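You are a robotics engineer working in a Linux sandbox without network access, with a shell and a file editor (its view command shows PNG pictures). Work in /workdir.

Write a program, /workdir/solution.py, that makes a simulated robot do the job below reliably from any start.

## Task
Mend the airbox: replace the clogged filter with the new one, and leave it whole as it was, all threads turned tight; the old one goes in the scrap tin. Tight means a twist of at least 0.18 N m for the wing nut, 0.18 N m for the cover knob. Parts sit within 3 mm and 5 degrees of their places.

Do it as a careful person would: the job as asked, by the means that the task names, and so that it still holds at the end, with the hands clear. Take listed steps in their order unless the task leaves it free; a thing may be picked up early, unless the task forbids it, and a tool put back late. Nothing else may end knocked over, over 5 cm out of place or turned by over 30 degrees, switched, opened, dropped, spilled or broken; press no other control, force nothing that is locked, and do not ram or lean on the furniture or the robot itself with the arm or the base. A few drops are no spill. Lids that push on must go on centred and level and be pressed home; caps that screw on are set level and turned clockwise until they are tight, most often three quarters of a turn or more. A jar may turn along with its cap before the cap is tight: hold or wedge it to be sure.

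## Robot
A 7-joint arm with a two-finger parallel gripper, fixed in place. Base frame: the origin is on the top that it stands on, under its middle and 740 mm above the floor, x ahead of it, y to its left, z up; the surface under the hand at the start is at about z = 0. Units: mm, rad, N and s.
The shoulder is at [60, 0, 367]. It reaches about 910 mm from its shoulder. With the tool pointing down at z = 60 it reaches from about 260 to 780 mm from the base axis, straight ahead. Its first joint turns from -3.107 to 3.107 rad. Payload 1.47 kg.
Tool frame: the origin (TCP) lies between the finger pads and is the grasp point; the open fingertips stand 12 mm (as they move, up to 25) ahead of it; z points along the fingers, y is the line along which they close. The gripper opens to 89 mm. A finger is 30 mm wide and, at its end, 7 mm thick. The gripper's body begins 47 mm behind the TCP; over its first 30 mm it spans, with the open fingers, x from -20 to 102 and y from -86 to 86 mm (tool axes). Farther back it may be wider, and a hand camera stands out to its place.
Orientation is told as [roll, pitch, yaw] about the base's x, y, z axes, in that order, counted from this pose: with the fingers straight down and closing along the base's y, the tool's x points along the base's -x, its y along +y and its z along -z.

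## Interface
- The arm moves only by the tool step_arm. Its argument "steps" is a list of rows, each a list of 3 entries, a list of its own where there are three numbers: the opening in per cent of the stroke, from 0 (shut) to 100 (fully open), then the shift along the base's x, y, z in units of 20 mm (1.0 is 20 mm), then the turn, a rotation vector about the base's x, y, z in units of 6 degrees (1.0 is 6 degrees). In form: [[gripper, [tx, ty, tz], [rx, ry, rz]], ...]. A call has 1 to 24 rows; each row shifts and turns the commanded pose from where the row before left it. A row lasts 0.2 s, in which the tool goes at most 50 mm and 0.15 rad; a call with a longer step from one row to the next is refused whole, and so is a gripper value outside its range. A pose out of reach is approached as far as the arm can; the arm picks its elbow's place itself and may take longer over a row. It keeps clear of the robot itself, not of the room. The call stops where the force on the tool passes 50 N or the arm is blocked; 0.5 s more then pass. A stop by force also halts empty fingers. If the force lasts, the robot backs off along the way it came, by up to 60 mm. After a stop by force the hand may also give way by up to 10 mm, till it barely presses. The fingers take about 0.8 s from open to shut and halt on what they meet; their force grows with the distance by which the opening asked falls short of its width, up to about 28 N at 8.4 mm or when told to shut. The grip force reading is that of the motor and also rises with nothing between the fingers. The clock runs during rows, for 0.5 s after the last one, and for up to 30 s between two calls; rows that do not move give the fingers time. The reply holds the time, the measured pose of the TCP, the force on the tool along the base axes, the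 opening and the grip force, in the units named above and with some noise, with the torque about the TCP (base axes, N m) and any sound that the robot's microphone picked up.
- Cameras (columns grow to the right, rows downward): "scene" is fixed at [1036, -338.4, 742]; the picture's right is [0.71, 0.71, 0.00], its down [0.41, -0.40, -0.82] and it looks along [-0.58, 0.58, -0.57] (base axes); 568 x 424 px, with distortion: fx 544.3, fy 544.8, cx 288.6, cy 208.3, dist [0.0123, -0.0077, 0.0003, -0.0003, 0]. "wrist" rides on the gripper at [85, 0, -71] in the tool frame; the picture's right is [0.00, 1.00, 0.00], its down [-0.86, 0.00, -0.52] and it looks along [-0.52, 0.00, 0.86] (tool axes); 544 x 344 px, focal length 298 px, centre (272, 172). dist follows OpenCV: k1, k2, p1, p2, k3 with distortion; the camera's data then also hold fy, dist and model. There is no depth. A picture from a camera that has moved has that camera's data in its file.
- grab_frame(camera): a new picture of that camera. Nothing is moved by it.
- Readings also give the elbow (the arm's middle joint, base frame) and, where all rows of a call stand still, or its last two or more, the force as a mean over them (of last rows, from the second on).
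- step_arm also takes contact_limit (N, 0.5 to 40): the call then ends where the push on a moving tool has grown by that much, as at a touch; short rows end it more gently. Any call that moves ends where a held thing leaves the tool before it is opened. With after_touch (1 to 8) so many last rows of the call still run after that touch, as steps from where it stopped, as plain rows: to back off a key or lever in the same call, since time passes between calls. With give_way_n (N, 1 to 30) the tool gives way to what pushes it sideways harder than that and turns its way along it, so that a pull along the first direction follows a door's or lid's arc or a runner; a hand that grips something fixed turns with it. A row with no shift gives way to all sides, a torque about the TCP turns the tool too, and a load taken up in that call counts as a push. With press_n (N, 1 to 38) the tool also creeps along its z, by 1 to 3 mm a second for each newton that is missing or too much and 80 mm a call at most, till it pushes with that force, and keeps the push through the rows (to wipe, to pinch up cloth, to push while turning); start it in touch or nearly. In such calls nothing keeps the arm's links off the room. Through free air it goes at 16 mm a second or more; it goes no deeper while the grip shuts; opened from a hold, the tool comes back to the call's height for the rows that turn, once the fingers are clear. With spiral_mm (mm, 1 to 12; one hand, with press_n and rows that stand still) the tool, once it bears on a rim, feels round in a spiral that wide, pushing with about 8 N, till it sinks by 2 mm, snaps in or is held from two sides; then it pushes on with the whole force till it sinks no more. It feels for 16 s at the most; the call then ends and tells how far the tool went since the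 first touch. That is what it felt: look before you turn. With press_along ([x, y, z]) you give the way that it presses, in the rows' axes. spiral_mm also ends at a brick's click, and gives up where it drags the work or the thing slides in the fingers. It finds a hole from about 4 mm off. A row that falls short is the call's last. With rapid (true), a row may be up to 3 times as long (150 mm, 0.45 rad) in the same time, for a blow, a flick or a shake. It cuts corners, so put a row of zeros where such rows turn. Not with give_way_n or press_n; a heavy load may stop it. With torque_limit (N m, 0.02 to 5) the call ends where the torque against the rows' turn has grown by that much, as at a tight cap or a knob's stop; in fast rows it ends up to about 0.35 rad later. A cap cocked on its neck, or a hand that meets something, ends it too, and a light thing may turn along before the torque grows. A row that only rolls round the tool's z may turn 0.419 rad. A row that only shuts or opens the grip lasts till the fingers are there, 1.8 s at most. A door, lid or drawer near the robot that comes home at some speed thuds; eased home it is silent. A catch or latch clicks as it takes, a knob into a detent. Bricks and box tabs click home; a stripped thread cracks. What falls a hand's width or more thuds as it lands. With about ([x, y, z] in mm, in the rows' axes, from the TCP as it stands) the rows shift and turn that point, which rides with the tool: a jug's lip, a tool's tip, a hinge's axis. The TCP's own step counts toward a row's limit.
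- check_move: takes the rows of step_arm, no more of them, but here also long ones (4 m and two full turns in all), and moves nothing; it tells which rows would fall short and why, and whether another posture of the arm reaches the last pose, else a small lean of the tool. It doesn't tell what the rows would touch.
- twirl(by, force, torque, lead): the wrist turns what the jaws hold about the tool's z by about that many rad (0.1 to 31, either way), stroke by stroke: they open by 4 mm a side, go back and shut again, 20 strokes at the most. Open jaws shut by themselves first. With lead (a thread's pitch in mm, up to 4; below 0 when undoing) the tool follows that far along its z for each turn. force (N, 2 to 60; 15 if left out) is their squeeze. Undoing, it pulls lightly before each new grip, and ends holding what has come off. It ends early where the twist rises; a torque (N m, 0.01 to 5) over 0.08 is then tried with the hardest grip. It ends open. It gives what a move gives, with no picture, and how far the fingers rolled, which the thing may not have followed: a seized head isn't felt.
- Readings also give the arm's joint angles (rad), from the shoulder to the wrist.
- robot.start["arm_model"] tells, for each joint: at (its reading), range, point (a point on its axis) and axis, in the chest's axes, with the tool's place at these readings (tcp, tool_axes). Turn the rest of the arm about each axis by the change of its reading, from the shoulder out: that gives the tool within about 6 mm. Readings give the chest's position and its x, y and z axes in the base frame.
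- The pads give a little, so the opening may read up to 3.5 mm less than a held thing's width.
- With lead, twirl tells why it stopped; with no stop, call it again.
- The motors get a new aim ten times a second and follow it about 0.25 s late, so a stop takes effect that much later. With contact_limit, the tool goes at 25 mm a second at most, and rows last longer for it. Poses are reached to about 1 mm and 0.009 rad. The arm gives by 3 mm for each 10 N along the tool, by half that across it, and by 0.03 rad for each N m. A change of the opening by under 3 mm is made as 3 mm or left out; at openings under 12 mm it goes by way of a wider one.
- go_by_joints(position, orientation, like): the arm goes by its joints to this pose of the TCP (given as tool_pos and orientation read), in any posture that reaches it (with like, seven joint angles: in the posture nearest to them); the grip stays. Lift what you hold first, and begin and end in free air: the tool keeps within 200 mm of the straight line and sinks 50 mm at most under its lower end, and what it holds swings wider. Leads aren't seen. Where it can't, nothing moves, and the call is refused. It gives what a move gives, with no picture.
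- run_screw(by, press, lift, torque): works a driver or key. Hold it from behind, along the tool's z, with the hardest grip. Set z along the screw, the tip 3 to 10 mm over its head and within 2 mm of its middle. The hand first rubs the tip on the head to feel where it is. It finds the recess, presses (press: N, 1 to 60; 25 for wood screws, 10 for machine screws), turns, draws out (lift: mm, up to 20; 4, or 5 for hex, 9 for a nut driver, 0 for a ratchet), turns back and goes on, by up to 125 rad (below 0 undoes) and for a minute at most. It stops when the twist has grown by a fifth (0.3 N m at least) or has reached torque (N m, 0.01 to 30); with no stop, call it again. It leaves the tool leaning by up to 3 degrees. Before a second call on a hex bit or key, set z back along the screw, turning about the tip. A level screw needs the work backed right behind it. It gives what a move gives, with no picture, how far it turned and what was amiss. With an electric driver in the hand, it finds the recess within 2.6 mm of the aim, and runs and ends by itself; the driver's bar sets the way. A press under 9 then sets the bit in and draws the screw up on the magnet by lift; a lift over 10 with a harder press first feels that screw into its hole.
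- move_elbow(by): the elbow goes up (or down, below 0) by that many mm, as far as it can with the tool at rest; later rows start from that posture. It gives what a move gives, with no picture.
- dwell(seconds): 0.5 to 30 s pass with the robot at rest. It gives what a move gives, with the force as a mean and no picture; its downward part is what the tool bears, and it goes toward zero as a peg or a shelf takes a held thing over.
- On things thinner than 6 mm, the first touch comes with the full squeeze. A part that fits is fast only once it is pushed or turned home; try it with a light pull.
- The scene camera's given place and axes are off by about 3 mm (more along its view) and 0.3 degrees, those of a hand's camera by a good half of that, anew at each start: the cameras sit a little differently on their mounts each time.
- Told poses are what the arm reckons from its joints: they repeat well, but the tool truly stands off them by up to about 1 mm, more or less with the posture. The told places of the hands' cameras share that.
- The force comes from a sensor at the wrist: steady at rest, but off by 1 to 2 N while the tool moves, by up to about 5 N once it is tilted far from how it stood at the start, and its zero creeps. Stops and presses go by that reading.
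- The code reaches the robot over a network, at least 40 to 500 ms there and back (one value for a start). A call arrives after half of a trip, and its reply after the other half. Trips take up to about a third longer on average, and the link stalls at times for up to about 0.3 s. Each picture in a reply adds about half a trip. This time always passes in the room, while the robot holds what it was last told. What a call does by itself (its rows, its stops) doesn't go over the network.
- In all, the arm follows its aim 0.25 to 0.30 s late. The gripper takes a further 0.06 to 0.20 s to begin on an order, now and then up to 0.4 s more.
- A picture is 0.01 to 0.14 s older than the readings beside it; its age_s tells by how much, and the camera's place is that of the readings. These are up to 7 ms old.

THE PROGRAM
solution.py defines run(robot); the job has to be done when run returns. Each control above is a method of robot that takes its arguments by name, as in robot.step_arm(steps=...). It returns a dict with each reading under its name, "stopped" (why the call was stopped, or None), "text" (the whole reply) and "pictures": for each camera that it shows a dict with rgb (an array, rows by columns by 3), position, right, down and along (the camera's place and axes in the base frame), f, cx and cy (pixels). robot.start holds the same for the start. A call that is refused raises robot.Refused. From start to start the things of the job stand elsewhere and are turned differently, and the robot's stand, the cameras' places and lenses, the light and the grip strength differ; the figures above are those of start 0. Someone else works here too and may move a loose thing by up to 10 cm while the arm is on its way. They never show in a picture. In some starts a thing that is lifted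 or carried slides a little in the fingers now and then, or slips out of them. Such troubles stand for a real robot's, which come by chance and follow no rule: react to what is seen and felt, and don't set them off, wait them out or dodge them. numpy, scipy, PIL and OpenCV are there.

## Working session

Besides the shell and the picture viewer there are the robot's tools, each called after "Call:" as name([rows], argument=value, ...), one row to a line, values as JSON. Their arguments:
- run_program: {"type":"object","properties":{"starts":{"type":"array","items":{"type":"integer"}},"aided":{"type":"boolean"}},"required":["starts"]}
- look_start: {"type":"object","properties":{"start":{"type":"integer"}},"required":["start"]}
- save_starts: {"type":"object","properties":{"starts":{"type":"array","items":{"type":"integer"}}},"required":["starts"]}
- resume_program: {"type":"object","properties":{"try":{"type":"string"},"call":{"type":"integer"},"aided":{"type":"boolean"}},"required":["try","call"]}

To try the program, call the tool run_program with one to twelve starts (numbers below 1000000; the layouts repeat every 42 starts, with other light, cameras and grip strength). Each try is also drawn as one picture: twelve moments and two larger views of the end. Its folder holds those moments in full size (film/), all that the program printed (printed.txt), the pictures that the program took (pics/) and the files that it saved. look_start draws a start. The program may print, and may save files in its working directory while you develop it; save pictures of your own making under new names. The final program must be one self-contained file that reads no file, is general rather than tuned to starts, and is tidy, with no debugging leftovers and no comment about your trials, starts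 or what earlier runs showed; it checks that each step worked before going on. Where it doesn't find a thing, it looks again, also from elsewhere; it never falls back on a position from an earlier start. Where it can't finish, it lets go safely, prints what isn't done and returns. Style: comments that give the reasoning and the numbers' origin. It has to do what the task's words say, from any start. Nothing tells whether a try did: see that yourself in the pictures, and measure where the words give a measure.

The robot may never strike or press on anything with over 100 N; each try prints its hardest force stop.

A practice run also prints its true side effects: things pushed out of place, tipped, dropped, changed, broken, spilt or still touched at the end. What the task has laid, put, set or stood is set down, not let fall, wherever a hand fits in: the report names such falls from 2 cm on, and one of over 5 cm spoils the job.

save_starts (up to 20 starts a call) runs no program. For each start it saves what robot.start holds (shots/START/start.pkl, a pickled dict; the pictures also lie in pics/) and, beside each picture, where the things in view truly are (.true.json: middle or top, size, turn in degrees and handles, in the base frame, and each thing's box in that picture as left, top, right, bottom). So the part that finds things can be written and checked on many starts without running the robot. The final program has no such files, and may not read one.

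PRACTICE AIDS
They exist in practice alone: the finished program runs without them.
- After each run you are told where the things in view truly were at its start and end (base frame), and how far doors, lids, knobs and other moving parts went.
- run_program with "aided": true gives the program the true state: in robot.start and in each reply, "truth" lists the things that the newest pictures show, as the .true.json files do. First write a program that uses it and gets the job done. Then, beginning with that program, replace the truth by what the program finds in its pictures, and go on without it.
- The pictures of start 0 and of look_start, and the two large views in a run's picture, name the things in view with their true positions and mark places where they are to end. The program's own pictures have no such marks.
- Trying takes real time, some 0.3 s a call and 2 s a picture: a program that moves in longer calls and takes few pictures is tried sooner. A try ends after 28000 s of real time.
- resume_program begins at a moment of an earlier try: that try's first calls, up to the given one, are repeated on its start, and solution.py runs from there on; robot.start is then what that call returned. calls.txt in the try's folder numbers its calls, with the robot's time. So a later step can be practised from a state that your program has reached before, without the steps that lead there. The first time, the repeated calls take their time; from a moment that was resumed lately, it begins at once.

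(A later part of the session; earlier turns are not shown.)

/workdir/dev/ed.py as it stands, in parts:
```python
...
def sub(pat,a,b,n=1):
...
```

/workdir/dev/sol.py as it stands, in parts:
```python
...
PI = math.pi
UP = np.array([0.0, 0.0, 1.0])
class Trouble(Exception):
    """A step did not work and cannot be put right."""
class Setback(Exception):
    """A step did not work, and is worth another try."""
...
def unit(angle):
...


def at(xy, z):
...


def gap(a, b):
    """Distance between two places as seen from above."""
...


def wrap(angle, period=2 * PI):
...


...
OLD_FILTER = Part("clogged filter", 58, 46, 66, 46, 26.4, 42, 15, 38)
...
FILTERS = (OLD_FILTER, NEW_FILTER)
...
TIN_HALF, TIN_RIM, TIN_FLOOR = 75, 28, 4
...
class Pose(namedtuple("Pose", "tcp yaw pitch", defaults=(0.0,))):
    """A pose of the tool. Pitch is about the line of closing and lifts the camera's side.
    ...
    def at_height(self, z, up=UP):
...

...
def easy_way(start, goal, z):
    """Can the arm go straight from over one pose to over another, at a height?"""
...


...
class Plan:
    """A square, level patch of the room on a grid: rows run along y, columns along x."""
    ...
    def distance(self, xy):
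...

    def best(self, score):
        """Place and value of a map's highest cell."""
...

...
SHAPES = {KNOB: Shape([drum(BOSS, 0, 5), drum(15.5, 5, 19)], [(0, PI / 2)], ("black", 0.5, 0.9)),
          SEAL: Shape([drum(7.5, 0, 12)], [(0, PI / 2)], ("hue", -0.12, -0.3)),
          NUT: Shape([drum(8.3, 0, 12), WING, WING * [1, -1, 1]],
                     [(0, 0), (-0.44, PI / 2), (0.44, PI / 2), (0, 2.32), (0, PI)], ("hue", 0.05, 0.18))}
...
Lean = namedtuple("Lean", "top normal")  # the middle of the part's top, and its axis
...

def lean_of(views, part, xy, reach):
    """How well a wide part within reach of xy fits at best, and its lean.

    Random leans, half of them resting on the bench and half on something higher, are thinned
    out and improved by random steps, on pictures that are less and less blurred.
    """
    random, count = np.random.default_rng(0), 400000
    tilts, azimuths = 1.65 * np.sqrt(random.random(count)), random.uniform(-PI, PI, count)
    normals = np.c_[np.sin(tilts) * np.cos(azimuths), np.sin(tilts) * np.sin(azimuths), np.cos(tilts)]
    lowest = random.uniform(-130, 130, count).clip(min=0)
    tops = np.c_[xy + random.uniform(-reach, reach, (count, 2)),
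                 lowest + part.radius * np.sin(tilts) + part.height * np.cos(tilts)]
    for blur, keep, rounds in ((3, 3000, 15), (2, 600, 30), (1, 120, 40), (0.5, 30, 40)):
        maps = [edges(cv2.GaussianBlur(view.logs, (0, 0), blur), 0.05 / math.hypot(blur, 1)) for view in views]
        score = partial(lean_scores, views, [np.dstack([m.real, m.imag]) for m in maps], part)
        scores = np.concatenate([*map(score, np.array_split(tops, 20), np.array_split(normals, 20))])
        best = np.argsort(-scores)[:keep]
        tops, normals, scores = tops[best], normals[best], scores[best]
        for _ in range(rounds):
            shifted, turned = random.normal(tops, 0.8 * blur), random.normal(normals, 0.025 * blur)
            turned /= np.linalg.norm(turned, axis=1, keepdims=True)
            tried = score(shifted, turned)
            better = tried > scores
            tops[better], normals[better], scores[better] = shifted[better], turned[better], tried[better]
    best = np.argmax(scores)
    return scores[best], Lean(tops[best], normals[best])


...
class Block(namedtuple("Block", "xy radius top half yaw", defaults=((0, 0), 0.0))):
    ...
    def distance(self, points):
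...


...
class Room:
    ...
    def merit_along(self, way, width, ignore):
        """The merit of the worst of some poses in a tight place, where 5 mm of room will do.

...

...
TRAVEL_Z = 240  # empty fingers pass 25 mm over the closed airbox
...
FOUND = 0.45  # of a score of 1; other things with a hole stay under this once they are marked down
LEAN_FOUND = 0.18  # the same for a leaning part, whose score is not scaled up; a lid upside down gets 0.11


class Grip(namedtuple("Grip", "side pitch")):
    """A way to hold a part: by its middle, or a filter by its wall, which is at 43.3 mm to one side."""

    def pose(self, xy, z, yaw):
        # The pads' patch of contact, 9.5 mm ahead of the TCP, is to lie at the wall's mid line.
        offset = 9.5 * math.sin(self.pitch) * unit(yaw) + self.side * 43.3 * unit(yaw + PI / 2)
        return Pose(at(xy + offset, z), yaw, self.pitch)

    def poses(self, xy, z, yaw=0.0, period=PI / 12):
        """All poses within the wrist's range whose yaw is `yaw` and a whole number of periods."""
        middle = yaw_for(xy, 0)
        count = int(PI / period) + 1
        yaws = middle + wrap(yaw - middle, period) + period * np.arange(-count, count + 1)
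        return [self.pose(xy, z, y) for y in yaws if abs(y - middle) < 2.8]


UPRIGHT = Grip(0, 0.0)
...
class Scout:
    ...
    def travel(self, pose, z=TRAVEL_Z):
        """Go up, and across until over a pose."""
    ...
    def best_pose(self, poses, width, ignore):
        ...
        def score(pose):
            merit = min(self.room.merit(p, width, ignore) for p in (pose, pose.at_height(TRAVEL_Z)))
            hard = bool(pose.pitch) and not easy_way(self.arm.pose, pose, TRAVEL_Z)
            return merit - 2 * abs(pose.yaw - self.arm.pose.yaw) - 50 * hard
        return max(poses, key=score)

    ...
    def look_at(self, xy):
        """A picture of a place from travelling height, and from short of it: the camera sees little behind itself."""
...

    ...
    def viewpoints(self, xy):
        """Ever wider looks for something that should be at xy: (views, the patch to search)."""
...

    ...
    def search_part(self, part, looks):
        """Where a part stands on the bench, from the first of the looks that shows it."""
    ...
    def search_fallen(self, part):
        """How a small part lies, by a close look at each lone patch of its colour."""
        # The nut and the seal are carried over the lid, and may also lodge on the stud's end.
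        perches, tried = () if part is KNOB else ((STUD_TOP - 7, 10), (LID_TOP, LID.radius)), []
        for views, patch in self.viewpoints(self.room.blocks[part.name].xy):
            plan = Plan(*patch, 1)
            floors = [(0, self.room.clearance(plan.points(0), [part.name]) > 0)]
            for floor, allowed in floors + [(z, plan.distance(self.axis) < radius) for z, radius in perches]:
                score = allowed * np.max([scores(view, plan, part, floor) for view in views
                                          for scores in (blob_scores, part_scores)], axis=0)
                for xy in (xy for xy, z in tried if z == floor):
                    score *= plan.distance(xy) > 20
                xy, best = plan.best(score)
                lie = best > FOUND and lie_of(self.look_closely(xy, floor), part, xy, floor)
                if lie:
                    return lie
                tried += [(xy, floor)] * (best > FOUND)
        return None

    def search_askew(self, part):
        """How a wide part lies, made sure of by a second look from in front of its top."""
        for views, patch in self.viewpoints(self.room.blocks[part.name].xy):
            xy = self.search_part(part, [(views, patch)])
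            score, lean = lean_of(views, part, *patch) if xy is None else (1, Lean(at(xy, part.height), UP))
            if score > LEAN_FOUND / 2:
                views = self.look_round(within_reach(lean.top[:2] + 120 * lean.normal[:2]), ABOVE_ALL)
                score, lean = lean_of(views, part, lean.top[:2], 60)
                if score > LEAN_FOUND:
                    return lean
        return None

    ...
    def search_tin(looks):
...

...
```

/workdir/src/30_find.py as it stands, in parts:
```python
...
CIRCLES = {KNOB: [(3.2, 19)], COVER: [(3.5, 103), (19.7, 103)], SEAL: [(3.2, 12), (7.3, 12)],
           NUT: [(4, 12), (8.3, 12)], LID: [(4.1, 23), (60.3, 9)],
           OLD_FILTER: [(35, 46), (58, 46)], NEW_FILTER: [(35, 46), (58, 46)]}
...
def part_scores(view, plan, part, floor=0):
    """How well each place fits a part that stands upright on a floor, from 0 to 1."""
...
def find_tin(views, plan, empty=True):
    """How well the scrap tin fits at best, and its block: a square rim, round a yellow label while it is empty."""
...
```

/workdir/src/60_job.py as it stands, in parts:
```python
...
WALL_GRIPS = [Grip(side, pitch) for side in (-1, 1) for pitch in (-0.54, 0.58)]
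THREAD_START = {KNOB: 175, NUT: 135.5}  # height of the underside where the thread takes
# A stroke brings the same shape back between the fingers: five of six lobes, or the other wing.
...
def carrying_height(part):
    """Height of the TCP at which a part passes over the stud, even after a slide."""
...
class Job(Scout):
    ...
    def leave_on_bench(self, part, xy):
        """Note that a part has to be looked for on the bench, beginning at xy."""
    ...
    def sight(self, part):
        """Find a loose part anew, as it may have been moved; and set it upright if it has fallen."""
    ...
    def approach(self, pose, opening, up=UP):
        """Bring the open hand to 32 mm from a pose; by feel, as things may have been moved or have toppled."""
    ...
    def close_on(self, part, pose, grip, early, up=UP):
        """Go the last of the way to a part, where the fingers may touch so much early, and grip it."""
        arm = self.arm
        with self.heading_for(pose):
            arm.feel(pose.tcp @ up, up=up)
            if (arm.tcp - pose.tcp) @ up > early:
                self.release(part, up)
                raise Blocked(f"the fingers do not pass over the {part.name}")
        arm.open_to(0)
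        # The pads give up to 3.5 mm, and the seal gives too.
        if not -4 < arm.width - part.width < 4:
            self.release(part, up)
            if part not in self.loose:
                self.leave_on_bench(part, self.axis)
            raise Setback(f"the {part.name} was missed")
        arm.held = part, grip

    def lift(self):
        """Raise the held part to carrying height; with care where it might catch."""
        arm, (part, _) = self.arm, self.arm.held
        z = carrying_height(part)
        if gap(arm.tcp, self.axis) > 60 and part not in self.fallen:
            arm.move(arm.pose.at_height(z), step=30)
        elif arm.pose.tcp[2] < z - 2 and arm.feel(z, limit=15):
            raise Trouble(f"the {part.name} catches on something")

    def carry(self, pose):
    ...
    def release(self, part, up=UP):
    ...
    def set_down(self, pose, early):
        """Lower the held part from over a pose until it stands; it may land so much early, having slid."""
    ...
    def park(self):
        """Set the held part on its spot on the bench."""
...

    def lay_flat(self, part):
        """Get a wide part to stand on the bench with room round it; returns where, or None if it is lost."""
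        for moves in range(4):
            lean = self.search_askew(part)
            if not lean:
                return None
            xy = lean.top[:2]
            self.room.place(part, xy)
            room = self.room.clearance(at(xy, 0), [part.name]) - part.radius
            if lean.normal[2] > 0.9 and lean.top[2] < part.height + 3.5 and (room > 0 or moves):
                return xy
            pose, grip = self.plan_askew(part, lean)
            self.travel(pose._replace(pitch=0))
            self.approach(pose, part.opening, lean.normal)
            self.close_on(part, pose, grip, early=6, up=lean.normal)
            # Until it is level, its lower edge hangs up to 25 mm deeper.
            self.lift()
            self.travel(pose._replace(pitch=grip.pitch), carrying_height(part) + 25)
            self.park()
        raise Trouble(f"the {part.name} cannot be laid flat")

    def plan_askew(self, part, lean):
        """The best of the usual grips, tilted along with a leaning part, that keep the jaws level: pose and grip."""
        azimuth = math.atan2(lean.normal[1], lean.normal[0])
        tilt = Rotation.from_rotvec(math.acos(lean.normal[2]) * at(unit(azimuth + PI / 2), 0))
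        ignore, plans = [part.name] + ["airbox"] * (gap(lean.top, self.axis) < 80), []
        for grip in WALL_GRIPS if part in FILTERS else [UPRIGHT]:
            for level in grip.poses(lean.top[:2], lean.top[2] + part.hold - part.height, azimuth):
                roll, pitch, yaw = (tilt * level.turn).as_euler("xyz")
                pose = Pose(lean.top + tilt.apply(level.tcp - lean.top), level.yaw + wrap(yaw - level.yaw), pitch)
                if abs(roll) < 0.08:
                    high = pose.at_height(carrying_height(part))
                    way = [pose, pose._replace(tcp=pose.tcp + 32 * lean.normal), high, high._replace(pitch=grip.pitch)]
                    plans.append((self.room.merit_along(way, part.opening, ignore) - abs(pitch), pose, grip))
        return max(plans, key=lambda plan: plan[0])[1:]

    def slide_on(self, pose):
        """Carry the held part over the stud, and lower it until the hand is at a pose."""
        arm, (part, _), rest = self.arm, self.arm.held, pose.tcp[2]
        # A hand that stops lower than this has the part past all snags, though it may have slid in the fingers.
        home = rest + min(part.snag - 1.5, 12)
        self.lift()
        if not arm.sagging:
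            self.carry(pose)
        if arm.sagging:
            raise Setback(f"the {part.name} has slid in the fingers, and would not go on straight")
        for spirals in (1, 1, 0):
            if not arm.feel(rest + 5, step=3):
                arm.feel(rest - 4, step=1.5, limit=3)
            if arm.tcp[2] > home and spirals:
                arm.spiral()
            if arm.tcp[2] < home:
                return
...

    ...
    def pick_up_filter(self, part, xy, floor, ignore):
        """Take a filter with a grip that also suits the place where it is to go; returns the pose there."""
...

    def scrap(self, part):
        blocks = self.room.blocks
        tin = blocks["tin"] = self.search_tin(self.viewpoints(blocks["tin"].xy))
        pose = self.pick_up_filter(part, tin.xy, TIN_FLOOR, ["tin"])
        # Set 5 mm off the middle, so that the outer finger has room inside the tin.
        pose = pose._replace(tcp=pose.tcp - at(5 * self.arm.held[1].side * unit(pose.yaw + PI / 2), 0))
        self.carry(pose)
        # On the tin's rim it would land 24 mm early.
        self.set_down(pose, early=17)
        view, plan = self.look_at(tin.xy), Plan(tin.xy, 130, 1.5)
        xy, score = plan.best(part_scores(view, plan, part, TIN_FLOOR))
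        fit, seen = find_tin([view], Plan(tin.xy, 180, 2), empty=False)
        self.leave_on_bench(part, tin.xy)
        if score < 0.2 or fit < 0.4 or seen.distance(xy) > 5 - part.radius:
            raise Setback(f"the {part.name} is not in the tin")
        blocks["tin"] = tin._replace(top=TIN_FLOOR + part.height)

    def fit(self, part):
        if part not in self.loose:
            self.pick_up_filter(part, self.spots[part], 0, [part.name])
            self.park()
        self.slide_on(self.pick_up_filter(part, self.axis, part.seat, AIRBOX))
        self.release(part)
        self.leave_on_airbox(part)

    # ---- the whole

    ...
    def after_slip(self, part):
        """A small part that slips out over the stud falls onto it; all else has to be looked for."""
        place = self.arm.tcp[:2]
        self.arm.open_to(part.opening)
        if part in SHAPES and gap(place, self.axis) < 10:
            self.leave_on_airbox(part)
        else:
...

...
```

```bash
cd /workdir; ls dev; cat dev/build.py dev/x_log.py dev/x_trace.py dev/x_drop5.py dev/x_drop2.py
```

```text
README
__pycache__
base.py
build.py
cal.pkl
cases.py
ds.py
ed.py
fallback_038.py
fg.py
fk.py
lean.py
lean_old.py
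lg.py
ml.py
mont.py
qq.py
sol.py
src_038
summ.py
t_28.py
t_28b.py
t_boss.py
t_box.py
t_cal.py
t_col.py
t_col2.py
t_f2.py
t_f3.py
t_f4.py
t_f5.py
t_feat.py
t_h.py
t_h2.py
t_lean.py
t_lid.py
t_lie.py
t_lie2.py
t_mask.py
t_nf.py
t_occ.py
t_reg.py
t_reg2.py
t_room.py
t_room2.py
t_side.py
t_stat.py
t_tin.py
t_tip.py
t_w.py
t_wid.py
t_wid2.py
undefined.py
x_aided.py
x_dice.py
x_drop.py
x_drop2.py
x_drop3.py
x_drop4.py
x_drop5.py
x_log.py
x_pics.py
x_probe.py
x_survey.py
x_trace.py
import glob,sys
src=''.join(open(f).read() for f in sorted(glob.glob('/workdir/src/*.py'))).rstrip()+'\n'
open('/workdir/dev/sol.py','w').write(src)
if len(sys.argv)>1:
    if sys.argv[1]=='final': open('/workdir/solution.py','w').write(src)
    else: open('/workdir/solution.py','w').write(src+'\n\n'+''.join(open('/workdir/dev/'+f).read() for f in sys.argv[1:]))
# ======== development logger
import pickle,traceback,functools
LOG=[]; TXT=open('log.txt','w'); DEPTH=[0]
def say(*a): TXT.write(' '.join(map(str,a))+'\n'); TXT.flush()
def short(r):
    skip=('clock','elbow','chest position','chest axes','joints allow','contact_force' if 'mean force' in r else 'zzz')
    t=' | '.join(l for l in r['text'].split('\n') if not l.startswith(skip))
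    for a,b in (('contact_force','F'),('wrist_torque','T'),('orientation','o'),('tool_pos','p'),('mean force','mF'),('grip_force','g'),('width','w'),('joint angles','q'),(', ',','),(': ',':'),(' | ',' ')): t=t.replace(a,b)
    return t.replace("the force on the tool changed by as much as was asked; the commanded pose now lies on the row's line,as far along as the tool got",'TOUCH')
NCALL=[0]
_call=Arm.call
def _logged(self,control,**k):
    st=_call(self,control,**k); NCALL[0]+=1
    rows=k.get('steps'); d=''
    if rows: d=f"n{len(rows)} g{rows[0][0]:.0f} d{np.round(20*np.sum([r[1] for r in rows],0),1).tolist()} r{np.round(np.radians(6*np.sum([r[2] for r in rows],0)),2).tolist()}".replace(' ','',0).replace(', ',',')
    say(f"  #{NCALL[0]} {self.reading['clock']:.0f}",control[:4],d,','.join(f'{a[:6]}={b}' for a,b in k.items() if a!='steps'),short(self.reading))
    return st
Arm.call=_logged
def snap(job,tag,cam='wrist',rest=True):
    arm=job.arm
    if rest: arm.rest(1)
    r=arm.robot.grab_frame(camera=cam); NCALL[0]+=1
    e=dict(tag=tag,pic=r['pictures'][cam],tcp=arm.tcp,axes=arm.axes,width=arm.width,truth=r.get('truth',[]),clock=arm.reading['clock'],call=NCALL[0],cam=cam)
    LOG.append(e); return e
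def traced(cls,*names):
    for n in names:
        def deco(f,n=n):
            @functools.wraps(f)
            def g(self,*a,**k):
                say('>'*(DEPTH[0]+1),n,*[x.name for x in a if isinstance(x,Part)],f'#{NCALL[0]}'); DEPTH[0]+=1
                try: return f(self,*a,**k)
                finally: DEPTH[0]-=1
            return g
        setattr(cls,n,deco(getattr(cls,n)))
# ======== development: log pictures (and truth when aided), without using it
TN={'cover knob':'cover knob','cover':'airbox cover','seal':'stud seal','wing nut':'wing nut','filter lid':'filter lid','new filter':'new filter','clogged filter':'clogged filter'}
STK=[]
_look=Scout.look
LAST=[{}]
def _l(self):
    v=_look(self); NCALL[0]+=1; arm=self.arm; tag='/'.join(f.name for f in traceback.extract_stack()[-7:-1] if f.name not in('g','_logged','attempt','run','_run'))
    e=dict(tag=tag,pic=v.picture,tcp=arm.tcp,axes=arm.axes,width=arm.width,truth=LAST[0].get('truth',[]),clock=arm.reading['clock'],call=NCALL[0],cam='wrist',mount=self.mount,wood=self.wood,axis=self.axis)
    LOG.append(e); say('   PIC',len(LOG)-1,tag,*[f"{x['name']}:{np.round(x['centre']).astype(int).tolist()}y{x['yaw']:.0f}t{x['tilt']}" for x in e['truth'] if x['name'] in TN.values()]); return v
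Scout.look=_l
def spy(name,fmt):
    f=globals()[name]
    def g(*a,**k):
        r=f(*a,**k); say('   =',name,fmt(r,*a)); return r
    globals()[name]=g
spy('calibrate',lambda r,*a:r and (np.round(r[0],1).tolist(),np.round(r[1],3).tolist()))
spy('find_tin',lambda r,*a:(round(r[0],2),r[1].xy.tolist()))
spy('part_scores',lambda r,v,plan,P,*a:(P.name,round(float(r.max()),2),plan.best(r)[0].round().tolist()))
spy('airbox_scores',lambda r,v,plan:(round(float(r.max()),2),plan.best(r)[0].round().tolist()))
spy('wing_scores',lambda r,*a:(round(float(r.max()),2),int(np.argmax(r))))
spy('lean_of',lambda r,v,P,*a:(P.name,round(float(r[0]),2),r[1].top.round().tolist(),r[1].normal.round(2).tolist()))
traced(Job,'lay_flat','stand_up','close_on','survey','take_off','park','pick_up','put_on','scrap','fit','slide_on','screw_on','unscrew','tighten','set_down','sight','after_slip','withdraw')
_run=run; _print=print
def print(*a):
    say("PRINT",*a)
    if "let fall" not in a[0]: _print(*[str(x).replace("Trying again with the ","")[:90] for x in a],f"#{NCALL[0]}")
def run(robot):
    gf=robot.grab_frame
    def g2(**k):
        LAST[0]=gf(**k); return LAST[0]
    robot.grab_frame=g2
    try: _run(robot)
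    except Exception as ex: say(traceback.format_exc()); _print('CRASH',repr(ex),[f.name for f in traceback.extract_tb(ex.__traceback__) if f.name!='g'][2:],'#',NCALL[0])
    pickle.dump(LOG,open('log.pkl','wb'))
_as=Job.after_slip
def _after(self,part):
    arm=self.arm; p=arm.tcp; heard=arm.reading['text'].count('thud')
    _as(self,part); arm.robot.dwell(seconds=2); NCALL[0]+=1
    e=snap(self,'slip','scene',False); e2=snap(self,'slip','wrist',False)
    t=[x for x in e['truth']+e2['truth'] if x['name']==TN[part.name]]
    say('DROP',part.name,'hand',p.round().tolist(),'fall',round(p[2]-part.hold),'r',round(gap(p,self.axis)),'->',*([np.round(t[0]['centre']).tolist(),'tilt',t[0]['tilt'],'moved',round(gap(p,t[0]['centre']))] if t else ['unseen']),f'#{NCALL[0]}')
Job.after_slip=_after
# ======== development: the whole job, with wide parts let fall near the airbox
import random
_carry=Job.carry; DONE={}
RANGE={COVER:(2,20),LID:(2,45),OLD_FILTER:(20,130),NEW_FILTER:(10,130)}
def carry(self,pose):
    arm=self.arm; part,grip=arm.held; names=[f.name for f in traceback.extract_stack()]
    first=('slide_on' in names) if part is not OLD_FILTER else ('scrap' in names and 'lay_flat' not in names)
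    if part in RANGE and first and part not in DONE:
        DONE[part]=1; random.seed(int(self.axis.sum()*1e5)+len(part.name)); r=random.uniform(*RANGE[part]); self.lift()
        if part is OLD_FILTER: near,far=arm.pose,pose
        else: near,far=pose,arm.pose
        way=at((far.tcp-near.tcp)[:2]/gap(far.tcp,near.tcp),0)
        _carry(self,near._replace(tcp=near.tcp+r*way)); arm.held=None; arm.open_to(part.opening+10); arm.rest(5)
        raise Slipped(f'let fall at {r:.0f}')
    _carry(self,pose)
Job.carry=carry
# ======== development: let small parts fall on purpose, once each way
import random
traced(Job,'turn_over','look_closely','stand_up')
_lie=lie_of
def lie_of(views,part,xy,floor):
    r=_lie(views,part,xy,floor); t=[x for x in LOG[-1]['truth'] if x['name']==TN[part.name]]
    say('LIE',part.name,xy.round().tolist(),floor,'->',r and (r.xy.round().tolist(),round(math.degrees(r.tilt)),round(math.degrees(r.azimuth))),'true',t and (t[0]['centre'],t[0]['tilt']),f'#{NCALL[0]}'); return r
DONE=set()
def let_fall(self,pose):
    arm=self.arm; part=arm.held[0]; arm.fly(pose); arm.held=None; arm.open_to(60); arm.rest(4); raise Slipped('let fall')
_sd=Job.set_down
def sd(self,pose,early=30):
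    part=self.arm.held[0]; random.seed(int(self.axis.sum()*1000)+len(part.name))
    if part in SHAPES and (part,0) not in DONE:
        DONE.add((part,0)); let_fall(self,pose.at_height(pose.tcp[2]+random.uniform(50,110)))
    return _sd(self,pose,early)
Job.set_down=sd
_so=Job.slide_on
def so(self,pose):
    part=self.arm.held[0]; random.seed(int(self.axis.sum()*1000)+len(part.name))
    if part in (NUT,SEAL) and (part,1) not in DONE:
        DONE.add((part,1)); r=random.choice((2,35,40)); p=pose._replace(tcp=pose.tcp+at(r*unit(pose.yaw+PI),0)); self.carry(p)
        let_fall(self,p.at_height(part.hold+(185 if r<10 else 140)))
    return _so(self,pose)
Job.slide_on=so
```

```bash
cd /workdir && cat dev/t_lean.py dev/t_tip.py dev/ed.py dev/t_room.py; for s in 4 11; do grep -h "lean_of\|DROP\|PRINT" runs/041_start$s/log.txt | cut -c1-200; echo; done
```

```text
from t_tip import *; import time,sys
from multiprocessing import Pool
cv2.setNumThreads(1)
def job(a):
    s,p,t,V,axis=a
    c=np.array(t['centre']); t0=time.time(); f,(tp,n)=lean_of(V,p,V[0].hand[0][:2],340)
    f2,(tp2,n2)=lean_of(V,p,tp[:2],60)
    R=lambda f,tp,n:(round(float(f),2),round(np.linalg.norm(tp-n*p.height/2-c)),round(math.degrees(math.acos(n[2]))))
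    print(s,p.name,t['tilt'],round(c[2]),f'r{gap(c,axis):.0f} {time.time()-t0:.0f}s',R(f,tp,n),R(f2,tp2,n2),flush=True)
sel=sys.argv[1]
Pool(2).map(job,[a for a in cases() if sel in a[1].name and not(a[1].radius==58 and min(a[2]["tilt"],180-a[2]["tilt"])<2 and a[2]["centre"][2]<30)],1)
import pickle,re,glob,os,numpy as np,cv2
from sol import *
TN={'filter lid':'filter lid','new filter':'new filter','clogged filter':'clogged filter','cover':'airbox cover'}
PARTS={p.name:p for p in (LID,NEW_FILTER,OLD_FILTER,COVER)}
def cases():
    if not os.path.exists('/tmp/tip.pkl'):
        C=[]
        for f in sorted(glob.glob('/workdir/runs/035_start*/log.txt')+glob.glob('/workdir/runs/040_start*/log.txt')):
            L=pickle.load(open(f.replace('.txt','.pkl'),'rb'))
            for m in re.finditer(r'^FALL (.*?) \d+ -> \((\d+), (-?\d+), (\d+)\) pic (\d+)',open(f).read(),re.M):
                n=int(m[5]); E=L[n:n+4]; t=[x for e in E for x in e['truth'] if x['name']==TN[m[1]]][-1]
                if int(m[3])>0: C.append((re.search(r'(\d\d)_start(\d+)',f).expand(r'\1_\2'),m[1],t,E))
        L=pickle.load(open('/workdir/runs/034_start49/log.pkl','rb')); E=L[20:24]
        C.append(('34_49','new filter',[x for x in E[0]['truth'] if x['name']=='new filter'][0],E))
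        L=pickle.load(open('/workdir/runs/039_start96/log.pkl','rb')); E=L[18:22]
        C.append(('39_96','clogged filter',[x for e in E for x in e['truth'] if x['name']=='clogged filter'][0],E))
        pickle.dump(C,open('/tmp/tip.pkl','wb'))
    for s,n,t,E in pickle.load(open('/tmp/tip.pkl','rb')):
        yield s,PARTS[n],t,[View(e['pic'],e['mount'],(e['tcp'],e['axes'],e['width']),e['wood']) for e in E],E[0]['axis']
if __name__=='__main__':
    from mont import mont
    ims=[];lab=[]
    for s,p,t,V,axis in cases():
        if p is not COVER: continue
        c=np.array(t['centre']); uv=[np.array(v.project(c)) for v in V]; i=np.argmin([np.linalg.norm(x-[272,130]) for x in uv])
        im=cv2.getRectSubPix(V[i].rgb.astype(np.uint8),(260,240),tuple(map(float,uv[i])))[:,:,::-1]; ims.append(im); lab.append(f"{s} {p.name[:3]} {t['tilt']} z{c[2]:.0f}")
    mont(ims,6,'/tmp/a.png',1,lab); print(t)
import glob
def sub(pat,a,b,n=1):
    f,=glob.glob(f'/workdir/src/{pat}*'); s=open(f).read()
    assert s.count(a)>=1 and (n==0 or s.count(a)==n),(f,a,s.count(a))
    open(f,'w').write(s.replace(a,b))
import pickle,sys,glob,re,time,cv2,numpy as np
import sol; from sol import *
import os
def rooms():
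    if os.path.exists('/tmp/rooms.pkl'): D=pickle.load(open('/tmp/rooms.pkl','rb'))
    else:
        D={}
        for f in sorted(glob.glob('/workdir/runs/0[2-9]*_start*/log.pkl'),reverse=True):
            s=int(re.search(r'start(\d+)',f)[1])%42
            if s in D or int(f.split('/')[3][:3])<24: continue
            try:
                L=pickle.load(open(f,'rb'))
                hi=[e for e in L if 'survey/look_round' in e['tag'] and e['tcp'][2]>350][-4:]; e=[e for e in L if e.get('axis') is not None][-1]
                tr={x['name']:x for k in L[:12] for x in k['truth']}; tr['air scrap'],tr['new filter'],hi[3]
                D[s]=(hi,e['mount'],e['wood'],e['axis'],tr)
            except Exception as ex: pass
        pickle.dump(D,open('/tmp/rooms.pkl','wb'))
    for s,(hi,mount,wood,axis,tr) in sorted(D.items()):
        views=[View(e['pic'],mount,(e['tcp'],e['axes'],e['width']),wood) for e in hi]; t=tr['air scrap']
        yield s,Room(axis,views,{'airbox':Block(axis,78,169),'stud':Block(axis,20,188),'tin':Block(np.array(t['top'][:2]),0,28,(75,75),np.radians(t['yaw'])),'new filter':Block(np.array(tr['new filter']['centre'][:2]),58,46)})
def draw(room,extra=()):
    P=room.plan.points(0); im=np.full(P.shape[:2]+(3,),200,np.uint8)
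    im[room.unknown[0][0]<0]=130; im[room.unknown[1][0]<0]=70
    for n,b in room.blocks.items(): im[b.distance(P)<2]={'cover knob':(0,0,0),'seal':(0,0,255),'wing nut':(0,200,255),'airbox':(255,0,0),'new filter':(0,120,255),'cover':(120,0,120)}.get(n,(60,120,60))
    px=lambda p:tuple(np.round((p[:2]-room.plan.centre)/4+room.plan.n).astype(int).tolist())
    for a,b in extra: cv2.line(im,px(a),px(b),(255,0,255),2)
    return im[::-1].copy()
PRINT Trying again with the clogged filter: let fall at 39.
DROP clogged filter hand [513.0, 245.0, 263.0] fall 217 r 83 -> [624.0, 255.0, 39.0] tilt 167 moved 112 #277
   = lean_of ('clogged filter', 0.95, [633.0, 254.0, 55.0], [0.17, -0.08, 0.98])
   = lean_of ('clogged filter', 0.79, [628.0, 253.0, 59.0], [0.2, -0.03, 0.98])
   = lean_of ('clogged filter', 0.84, [121.0, 351.0, 45.0], [-0.02, 0.0, 1.0])
PRINT Trying again with the new filter: let fall at 63.
DROP new filter hand [341.0, 209.0, 263.0] fall 217 r 95 -> [200.0, 194.0, 23.0] tilt 180 moved 141 #424
   = lean_of ('new filter', 1.02, [200.0, 194.0, 46.0], [0.02, 0.04, 1.0])
   = lean_of ('new filter', 1.02, [250.0, 243.0, 45.0], [-0.01, 0.02, 1.0])
PRINT Trying again with the new filter: the new filter has been moved.
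   = lean_of ('new filter', 1.02, [269.0, 184.0, 46.0], [0.01, 0.02, 1.0])
   = lean_of ('new filter', 1.02, [251.0, 243.0, 45.0], [0.01, -0.0, 1.0])
PRINT Trying again with the filter lid: let fall at 21.
DROP filter lid hand [434.0, 220.0, 233.0] fall 197 r 21 -> [434.0, 221.0, 163.0] tilt 55 moved 1 #613
   = lean_of ('filter lid', 0.25, [389.0, 52.0, 123.0], [-0.05, 0.03, 1.0])
   = lean_of ('filter lid', 0.09, [370.0, 40.0, 105.0], [0.04, 0.02, 1.0])
   = lean_of ('filter lid', 0.33, [370.0, 40.0, 103.0], [0.02, 0.04, 1.0])
   = lean_of ('filter lid', 0.08, [370.0, 40.0, 105.0], [0.04, 0.03, 1.0])
   = lean_of ('filter lid', 0.3, [371.0, 40.0, 104.0], [0.01, -0.0, 1.0])
   = lean_of ('filter lid', 0.05, [370.0, 40.0, 105.0], [0.04, -0.01, 1.0])
   = lean_of ('filter lid', 0.03, [322.0, 583.0, 167.0], [-0.76, -0.52, 0.39])
   = lean_of ('filter lid', 0.11, [370.0, 42.0, 105.0], [-0.01, 0.03, 1.0])
   = lean_of ('filter lid', 0.19, [370.0, 41.0, 104.0], [0.02, 0.04, 1.0])
PRINT Trying again with the filter lid: the filter lid was missed.
   = lean_of ('filter lid', 0.24, [363.0, 51.0, 122.0], [-0.01, -0.03, 1.0])
   = lean_of ('filter lid', 0.19, [371.0, 41.0, 105.0], [0.04, 0.01, 1.0])
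PRINT Trying again with the filter lid: the filter lid was missed.
   = lean_of ('filter lid', 0.26, [368.0, 51.0, 116.0], [-0.01, -0.01, 1.0])
   = lean_of ('filter lid', 0.17, [372.0, 42.0, 105.0], [0.03, -0.01, 1.0])
   = lean_of ('filter lid', 0.2, [439.0, 216.0, 168.0], [0.33, -0.73, 0.6])
   = lean_of ('filter lid', 0.22, [436.0, 214.0, 169.0], [0.26, -0.76, 0.59])
   = lean_of ('filter lid', 0.55, [489.0, -60.0, 22.0], [0.01, -0.03, 1.0])
PRINT Trying again with the cover: let fall at 5.
DROP cover hand [428.0, 236.0, 315.0] fall 198 r 5 -> [428.0, 226.0, 137.0] tilt 19 moved 10 #1037
   = lean_of ('cover', 0.98, [421.0, 209.0, 187.0], [-0.13, -0.32, 0.94])
   = lean_of ('cover', 0.73, [422.0, 212.0, 183.0], [-0.08, -0.27, 0.96])
   = lean_of ('cover', 0.63, [370.0, 40.0, 101.0], [-0.0, -0.01, 1.0])
PRINT The airbox is mended, and the clogged filter is in the tin.

PRINT Trying again with the seal: it slipped out of the fingers.
DROP seal hand [325.0, 294.0, 224.0] fall 197 r 76 -> [470.0, 382.0, 6.0] tilt 0 moved 169 #130
PRINT Trying again with the wing nut: it slipped out of the fingers.
DROP wing nut hand [268.0, 431.0, 47.0] fall 19 r 220 -> [270.0, 431.0, 10.0] tilt 0 moved 2 #310
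PRINT Trying again with the clogged filter: let fall at 50.
DROP clogged filter hand [390.0, 213.0, 263.0] fall 217 r 30 -> [616.0, 202.0, 27.0] tilt 180 moved 226 #376
   = lean_of ('clogged filter', 0.35, [595.0, 212.0, 66.0], [0.05, 0.01, 1.0])
   = lean_of ('clogged filter', 0.77, [614.0, 203.0, 47.0], [0.01, 0.02, 1.0])
   = lean_of ('clogged filter', 0.82, [558.0, 22.0, 44.0], [0.0, 0.04, 1.0])
PRINT Trying again with the clogged filter: the clogged filter has been moved.
   = lean_of ('clogged filter', 0.82, [522.0, -36.0, 45.0], [0.01, 0.01, 1.0])
PRINT Trying again with the new filter: let fall at 39.
DROP new filter hand [338.0, 284.0, 263.0] fall 217 r 60 -> [208.0, 411.0, 37.0] tilt 165 moved 182 #531
   = lean_of ('new filter', 1.0, [212.0, 408.0, 56.0], [0.23, -0.09, 0.97])
   = lean_of ('new filter', 1.0, [196.0, 245.0, 46.0], [0.01, -0.02, 1.0])
PRINT Trying again with the filter lid: it slipped out of the fingers.
DROP filter lid hand [148.0, 402.0, 167.0] fall 131 r 282 -> [153.0, 394.0, 12.0] tilt 0 moved 9 #634
   = lean_of ('filter lid', 0.37, [151.0, 393.0, 22.0], [0.01, -0.01, 1.0])
PRINT Trying again with the filter lid: let fall at 12.
DROP filter lid hand [368.0, 247.0, 233.0] fall 196 r 12 -> [371.0, 233.0, 160.0] tilt 83 moved 14 #675
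   = lean_of ('filter lid', 0.18, [359.0, 227.0, 164.0], [-0.77, -0.63, 0.13])
   = lean_of ('filter lid', 0.16, [360.0, 226.0, 161.0], [-0.79, -0.61, 0.09])
   = lean_of ('filter lid', 0.16, [341.0, 29.0, 104.0], [0.0, 0.02, 1.0])
   = lean_of ('filter lid', 0.16, [339.0, 30.0, 105.0], [0.03, 0.03, 1.0])
   = lean_of ('filter lid', 0.14, [341.0, 29.0, 104.0], [0.02, 0.01, 1.0])
   = lean_of ('filter lid', 0.22, [339.0, 30.0, 105.0], [0.04, 0.01, 1.0])
PRINT Trying again with the filter lid: the filter lid was missed.
   = lean_of ('filter lid', 0.17, [345.0, 17.0, 124.0], [-0.04, 0.06, 1.0])
   = lean_of ('filter lid', 0.08, [340.0, 30.0, 105.0], [0.04, 0.06, 1.0])
   = lean_of ('filter lid', 0.15, [340.0, 30.0, 104.0], [0.04, 0.03, 1.0])
   = lean_of ('filter lid', 0.11, [340.0, 30.0, 105.0], [0.05, 0.05, 1.0])
   = lean_of ('filter lid', 0.14, [339.0, 28.0, 102.0], [0.03, 0.0, 1.0])
   = lean_of ('filter lid', 0.14, [340.0, 30.0, 106.0], [0.04, 0.01, 1.0])
   = lean_of ('filter lid', 0.03, [285.0, 416.0, 61.0], [-0.29, -0.94, 0.17])
   = lean_of ('filter lid', 0.13, [362.0, 226.0, 162.0], [-0.78, -0.62, 0.13])
   = lean_of ('filter lid', 0.14, [359.0, 227.0, 161.0], [-0.8, -0.59, 0.1])
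   = lean_of ('filter lid', 0.19, [340.0, 30.0, 105.0], [0.04, 0.02, 1.0])
   = lean_of ('filter lid', 0.16, [340.0, 30.0, 104.0], [0.06, 0.03, 1.0])
PRINT Trying again with the filter lid: the filter lid was not found.
PRINT Trying again with the filter lid: the fingers do not pass over the filter lid.
PRINT Trying again with the filter lid: the fingers do not pass over the filter lid.
PRINT Trying again with the filter lid: something is in the hand's way.
PRINT Giving up: something is in the hand's way. Not done: put on the filter lid, put on the wing nut, put on the seal, put on the cover, put on the cover knob.
```

```bash
cd /workdir && cat > /tmp/e1.py <<'EOF'
import sys; sys.path.insert(0,'/workdir/dev')
from ed import sub
# 1: other parts' places are left out of the lean search
sub('35','''def lean_of(views, part, xy, reach):
    """How well a wide part within reach of xy fits at best, and its lean.
''','''def lean_of(views, part, xy, reach, taken):
    """How well a wide part within reach of xy, but at none of the places taken, fits at best; and its lean.
''')
sub('35','''    for blur, keep, rounds in (''','''    for place in taken:
        apart = np.linalg.norm(tops[:, :2] - place, axis=1) > 30
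        tops, normals = tops[apart], normals[apart]
    for blur, keep, rounds in (''')
sub('50','''        for views, patch in self.viewpoints(self.room.blocks[part.name].xy):
            xy = self.search_part(part, [(views, patch)])
            score, lean = lean_of(views, part, *patch) if xy is None else (1, Lean(at(xy, part.height), UP))
''','''        blocks = self.room.blocks
        taken = [blocks[other.name].xy for other in CIRCLES if other is not part and other.name in blocks]
        for views, patch in self.viewpoints(blocks[part.name].xy):
            xy = self.search_part(part, [(views, patch)])
            score, lean = lean_of(views, part, *patch, taken) if xy is None else (1, Lean(at(xy, part.height), UP))
''')
sub('50','lean_of(views, part, lean.top[:2], 60)','lean_of(views, part, lean.top[:2], 60, taken)')
sub('50','LEAN_FOUND = 0.18','LEAN_FOUND = 0.125')
# 2: steep grips
sub('50','''class Grip(namedtuple("Grip", "side pitch")):
    """A way to hold a part: by its middle, or a filter by its wall, which is at 43.3 mm to one side."""
''','''class Grip(namedtuple("Grip", "side pitch higher", defaults=(0,))):
    """A way to hold a part: by its middle, or a filter by its wall, which is at 43.3 mm to one side."""
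''')
sub('50','Pose(at(xy + offset, z), yaw, self.pitch)','Pose(at(xy + offset, z + self.higher), yaw, self.pitch)')
sub('50','''            hard = bool(pose.pitch) and not easy_way(self.arm.pose, pose, TRAVEL_Z)
            return merit - 2 * abs(pose.yaw - self.arm.pose.yaw) - 50 * hard
''','''            return merit - 2 * abs(pose.yaw - self.arm.pose.yaw) + 50 * easy_way(self.arm.pose, pose, TRAVEL_Z)
''')
sub('60','''THREAD_START =''','''# For a filter on its edge. At this slant, only 9 mm less of the finger fits into its bore.
STEEP_GRIPS = [Grip(side, 0.95, 9) for side in (-1, 1)]
THREAD_START =''')
sub('60','''    def lift(self):
        """Raise the held part to carrying height; with care where it might catch."""
        arm, (part, _) = self.arm, self.arm.held
        z = carrying_height(part)
''','''    def lift(self, more=0):
        """Raise the held part to carrying height; with care where it might catch."""
        arm, (part, _) = self.arm, self.arm.held
        z = carrying_height(part) + more
''')
s=open('/workdir/src/60_job.py').read()
a=s.index('    def lay_flat(self, part):'); b=s.index('    def slide_on(self, pose):')
s=s[:a]+'''    def lay_flat(self, part):
        """Get a wide part to stand on the bench, or in the tin; returns where, or None if it is lost."""
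        for _ in range(4):
            lean = self.search_askew(part)
            if not lean:
                return None
            self.room.place(part, lean.top[:2])
            if lean.normal[2] > 0.9 and lean.top[2] < part.height + 3.5 + TIN_FLOOR * (part is OLD_FILTER):
                return lean.top[:2]
            pose, grip, normal = self.plan_askew(part, lean)
            self.travel(pose._replace(pitch=0))
            self.approach(pose, part.opening, normal)
            self.close_on(part, pose, grip, early=6, up=normal)
            # Until it is level, its lower edge hangs up to 27 mm deeper.
            self.lift(27)
            self.park()
        raise Trouble(f"the {part.name} cannot be laid flat")

    def plan_askew(self, part, lean):
        """The best grip that, tilted along with a leaning part, keeps the jaws level: pose, grip and the way out."""
        faces, grips = [lean], WALL_GRIPS if part in FILTERS else [UPRIGHT]
        if part in FILTERS and lean.normal[2] < 0.5:
            # Its two faces are alike.
            faces, grips = [lean, Lean(lean.top - part.height * lean.normal, -lean.normal)], grips + STEEP_GRIPS
        ignore, plans = [part.name] + ["airbox"] * (gap(lean.top, self.axis) < 80), []
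        for (top, normal), grip in product(faces, grips):
            azimuth = math.atan2(normal[1], normal[0])
            tilt = Rotation.from_rotvec(math.acos(normal[2]) * at(unit(azimuth + PI / 2), 0))
            for level in grip.poses(top[:2], top[2] + part.hold - part.height, azimuth):
                roll, pitch, yaw = (tilt * level.turn).as_euler("xyz")
                pose = Pose(top + tilt.apply(level.tcp - top), level.yaw + wrap(yaw - level.yaw), pitch)
                if abs(roll) < 0.08:
                    high = pose.at_height(carrying_height(part))
                    way = [pose, pose._replace(tcp=pose.tcp + 32 * normal), high, high._replace(pitch=0)]
                    plans.append((self.room.merit_along(way, part.opening, ignore) - abs(pitch), pose, grip, normal))
        return max(plans, key=lambda plan: plan[0])[1:]

'''+s[b:]
# 3: the tin
a=s.index('    def scrap(self, part):'); b=s.index('    def fit(self, part):')
s=s[:a]+'''    def scrap(self, part):
        if part in self.loose:
            # It may have fallen into the tin; if it leans there, it hides the tin until it is taken out.
            self.sight(part)
            if self.in_tin(part):
                return
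        tin = self.room.blocks["tin"] = self.search_tin(self.viewpoints(self.room.blocks["tin"].xy))
        pose = self.pick_up_filter(part, tin.xy, TIN_FLOOR, ["tin"])
        # Set 5 mm off the middle, so that the outer finger has room inside the tin.
        pose = pose._replace(tcp=pose.tcp - at(5 * self.arm.held[1].side * unit(pose.yaw + PI / 2), 0))
        self.carry(pose)
        # On the tin's rim it would land 24 mm early.
        self.set_down(pose, early=17)
        self.leave_on_bench(part, tin.xy)
        if not self.in_tin(part):
            raise Setback(f"the {part.name} is not in the tin")

    def in_tin(self, part):
        """Does a filter stand on the tin's floor, with the rim all round it?"""
        place = self.room.blocks[part.name].xy
        view, plan = self.look_at(place), Plan(place, 130, 1.5)
        xy, score = plan.best(part_scores(view, plan, part, TIN_FLOOR))
        fit, tin = find_tin([view], Plan(place, 180, 2), empty=False)
        return score > 0.2 and fit > 0.4 and tin.distance(xy) < 5 - part.radius

'''+s[b:]
open('/workdir/src/60_job.py','w').write(s)
# 4: a part that slips over the stud
sub('60','''        """A small part that slips out over the stud falls onto it; all else has to be looked for."""''','''        """A part that slips out with its hole over the stud falls onto it; all else has to be looked for."""''')
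sub('60','if part in SHAPES and gap(place, self.axis) < 10:','if part not in FILTERS and gap(place, self.axis) < 10:')
sub('60','''            self.release(part, up)
            if part not in self.loose:
                self.leave_on_bench(part, self.axis)
            raise Setback(f"the {part.name} was missed")''','''            self.release(part, up)
            raise Missed(f"the {part.name} was missed")''')
EOF
python3 /tmp/e1.py; grep -n "Blocked\|Missed" src/*.py
```

```text
src/10_head.py:32:class Blocked(Setback):
src/15_arm.py:166:                raise Blocked("the hand has met something")
src/15_arm.py:167:        raise Blocked("the arm cannot reach a pose that it needs")
src/60_job.py:68:        except Blocked:
src/60_job.py:80:                raise Blocked("something is in the hand's way")
src/60_job.py:106:                raise Blocked(f"the fingers do not pass over the {part.name}")
src/60_job.py:111:            raise Missed(f"the {part.name} was missed")
src/60_job.py:144:                raise Blocked(f"the {part.name} cannot be set down")
src/60_job.py:157:        except Blocked:
```

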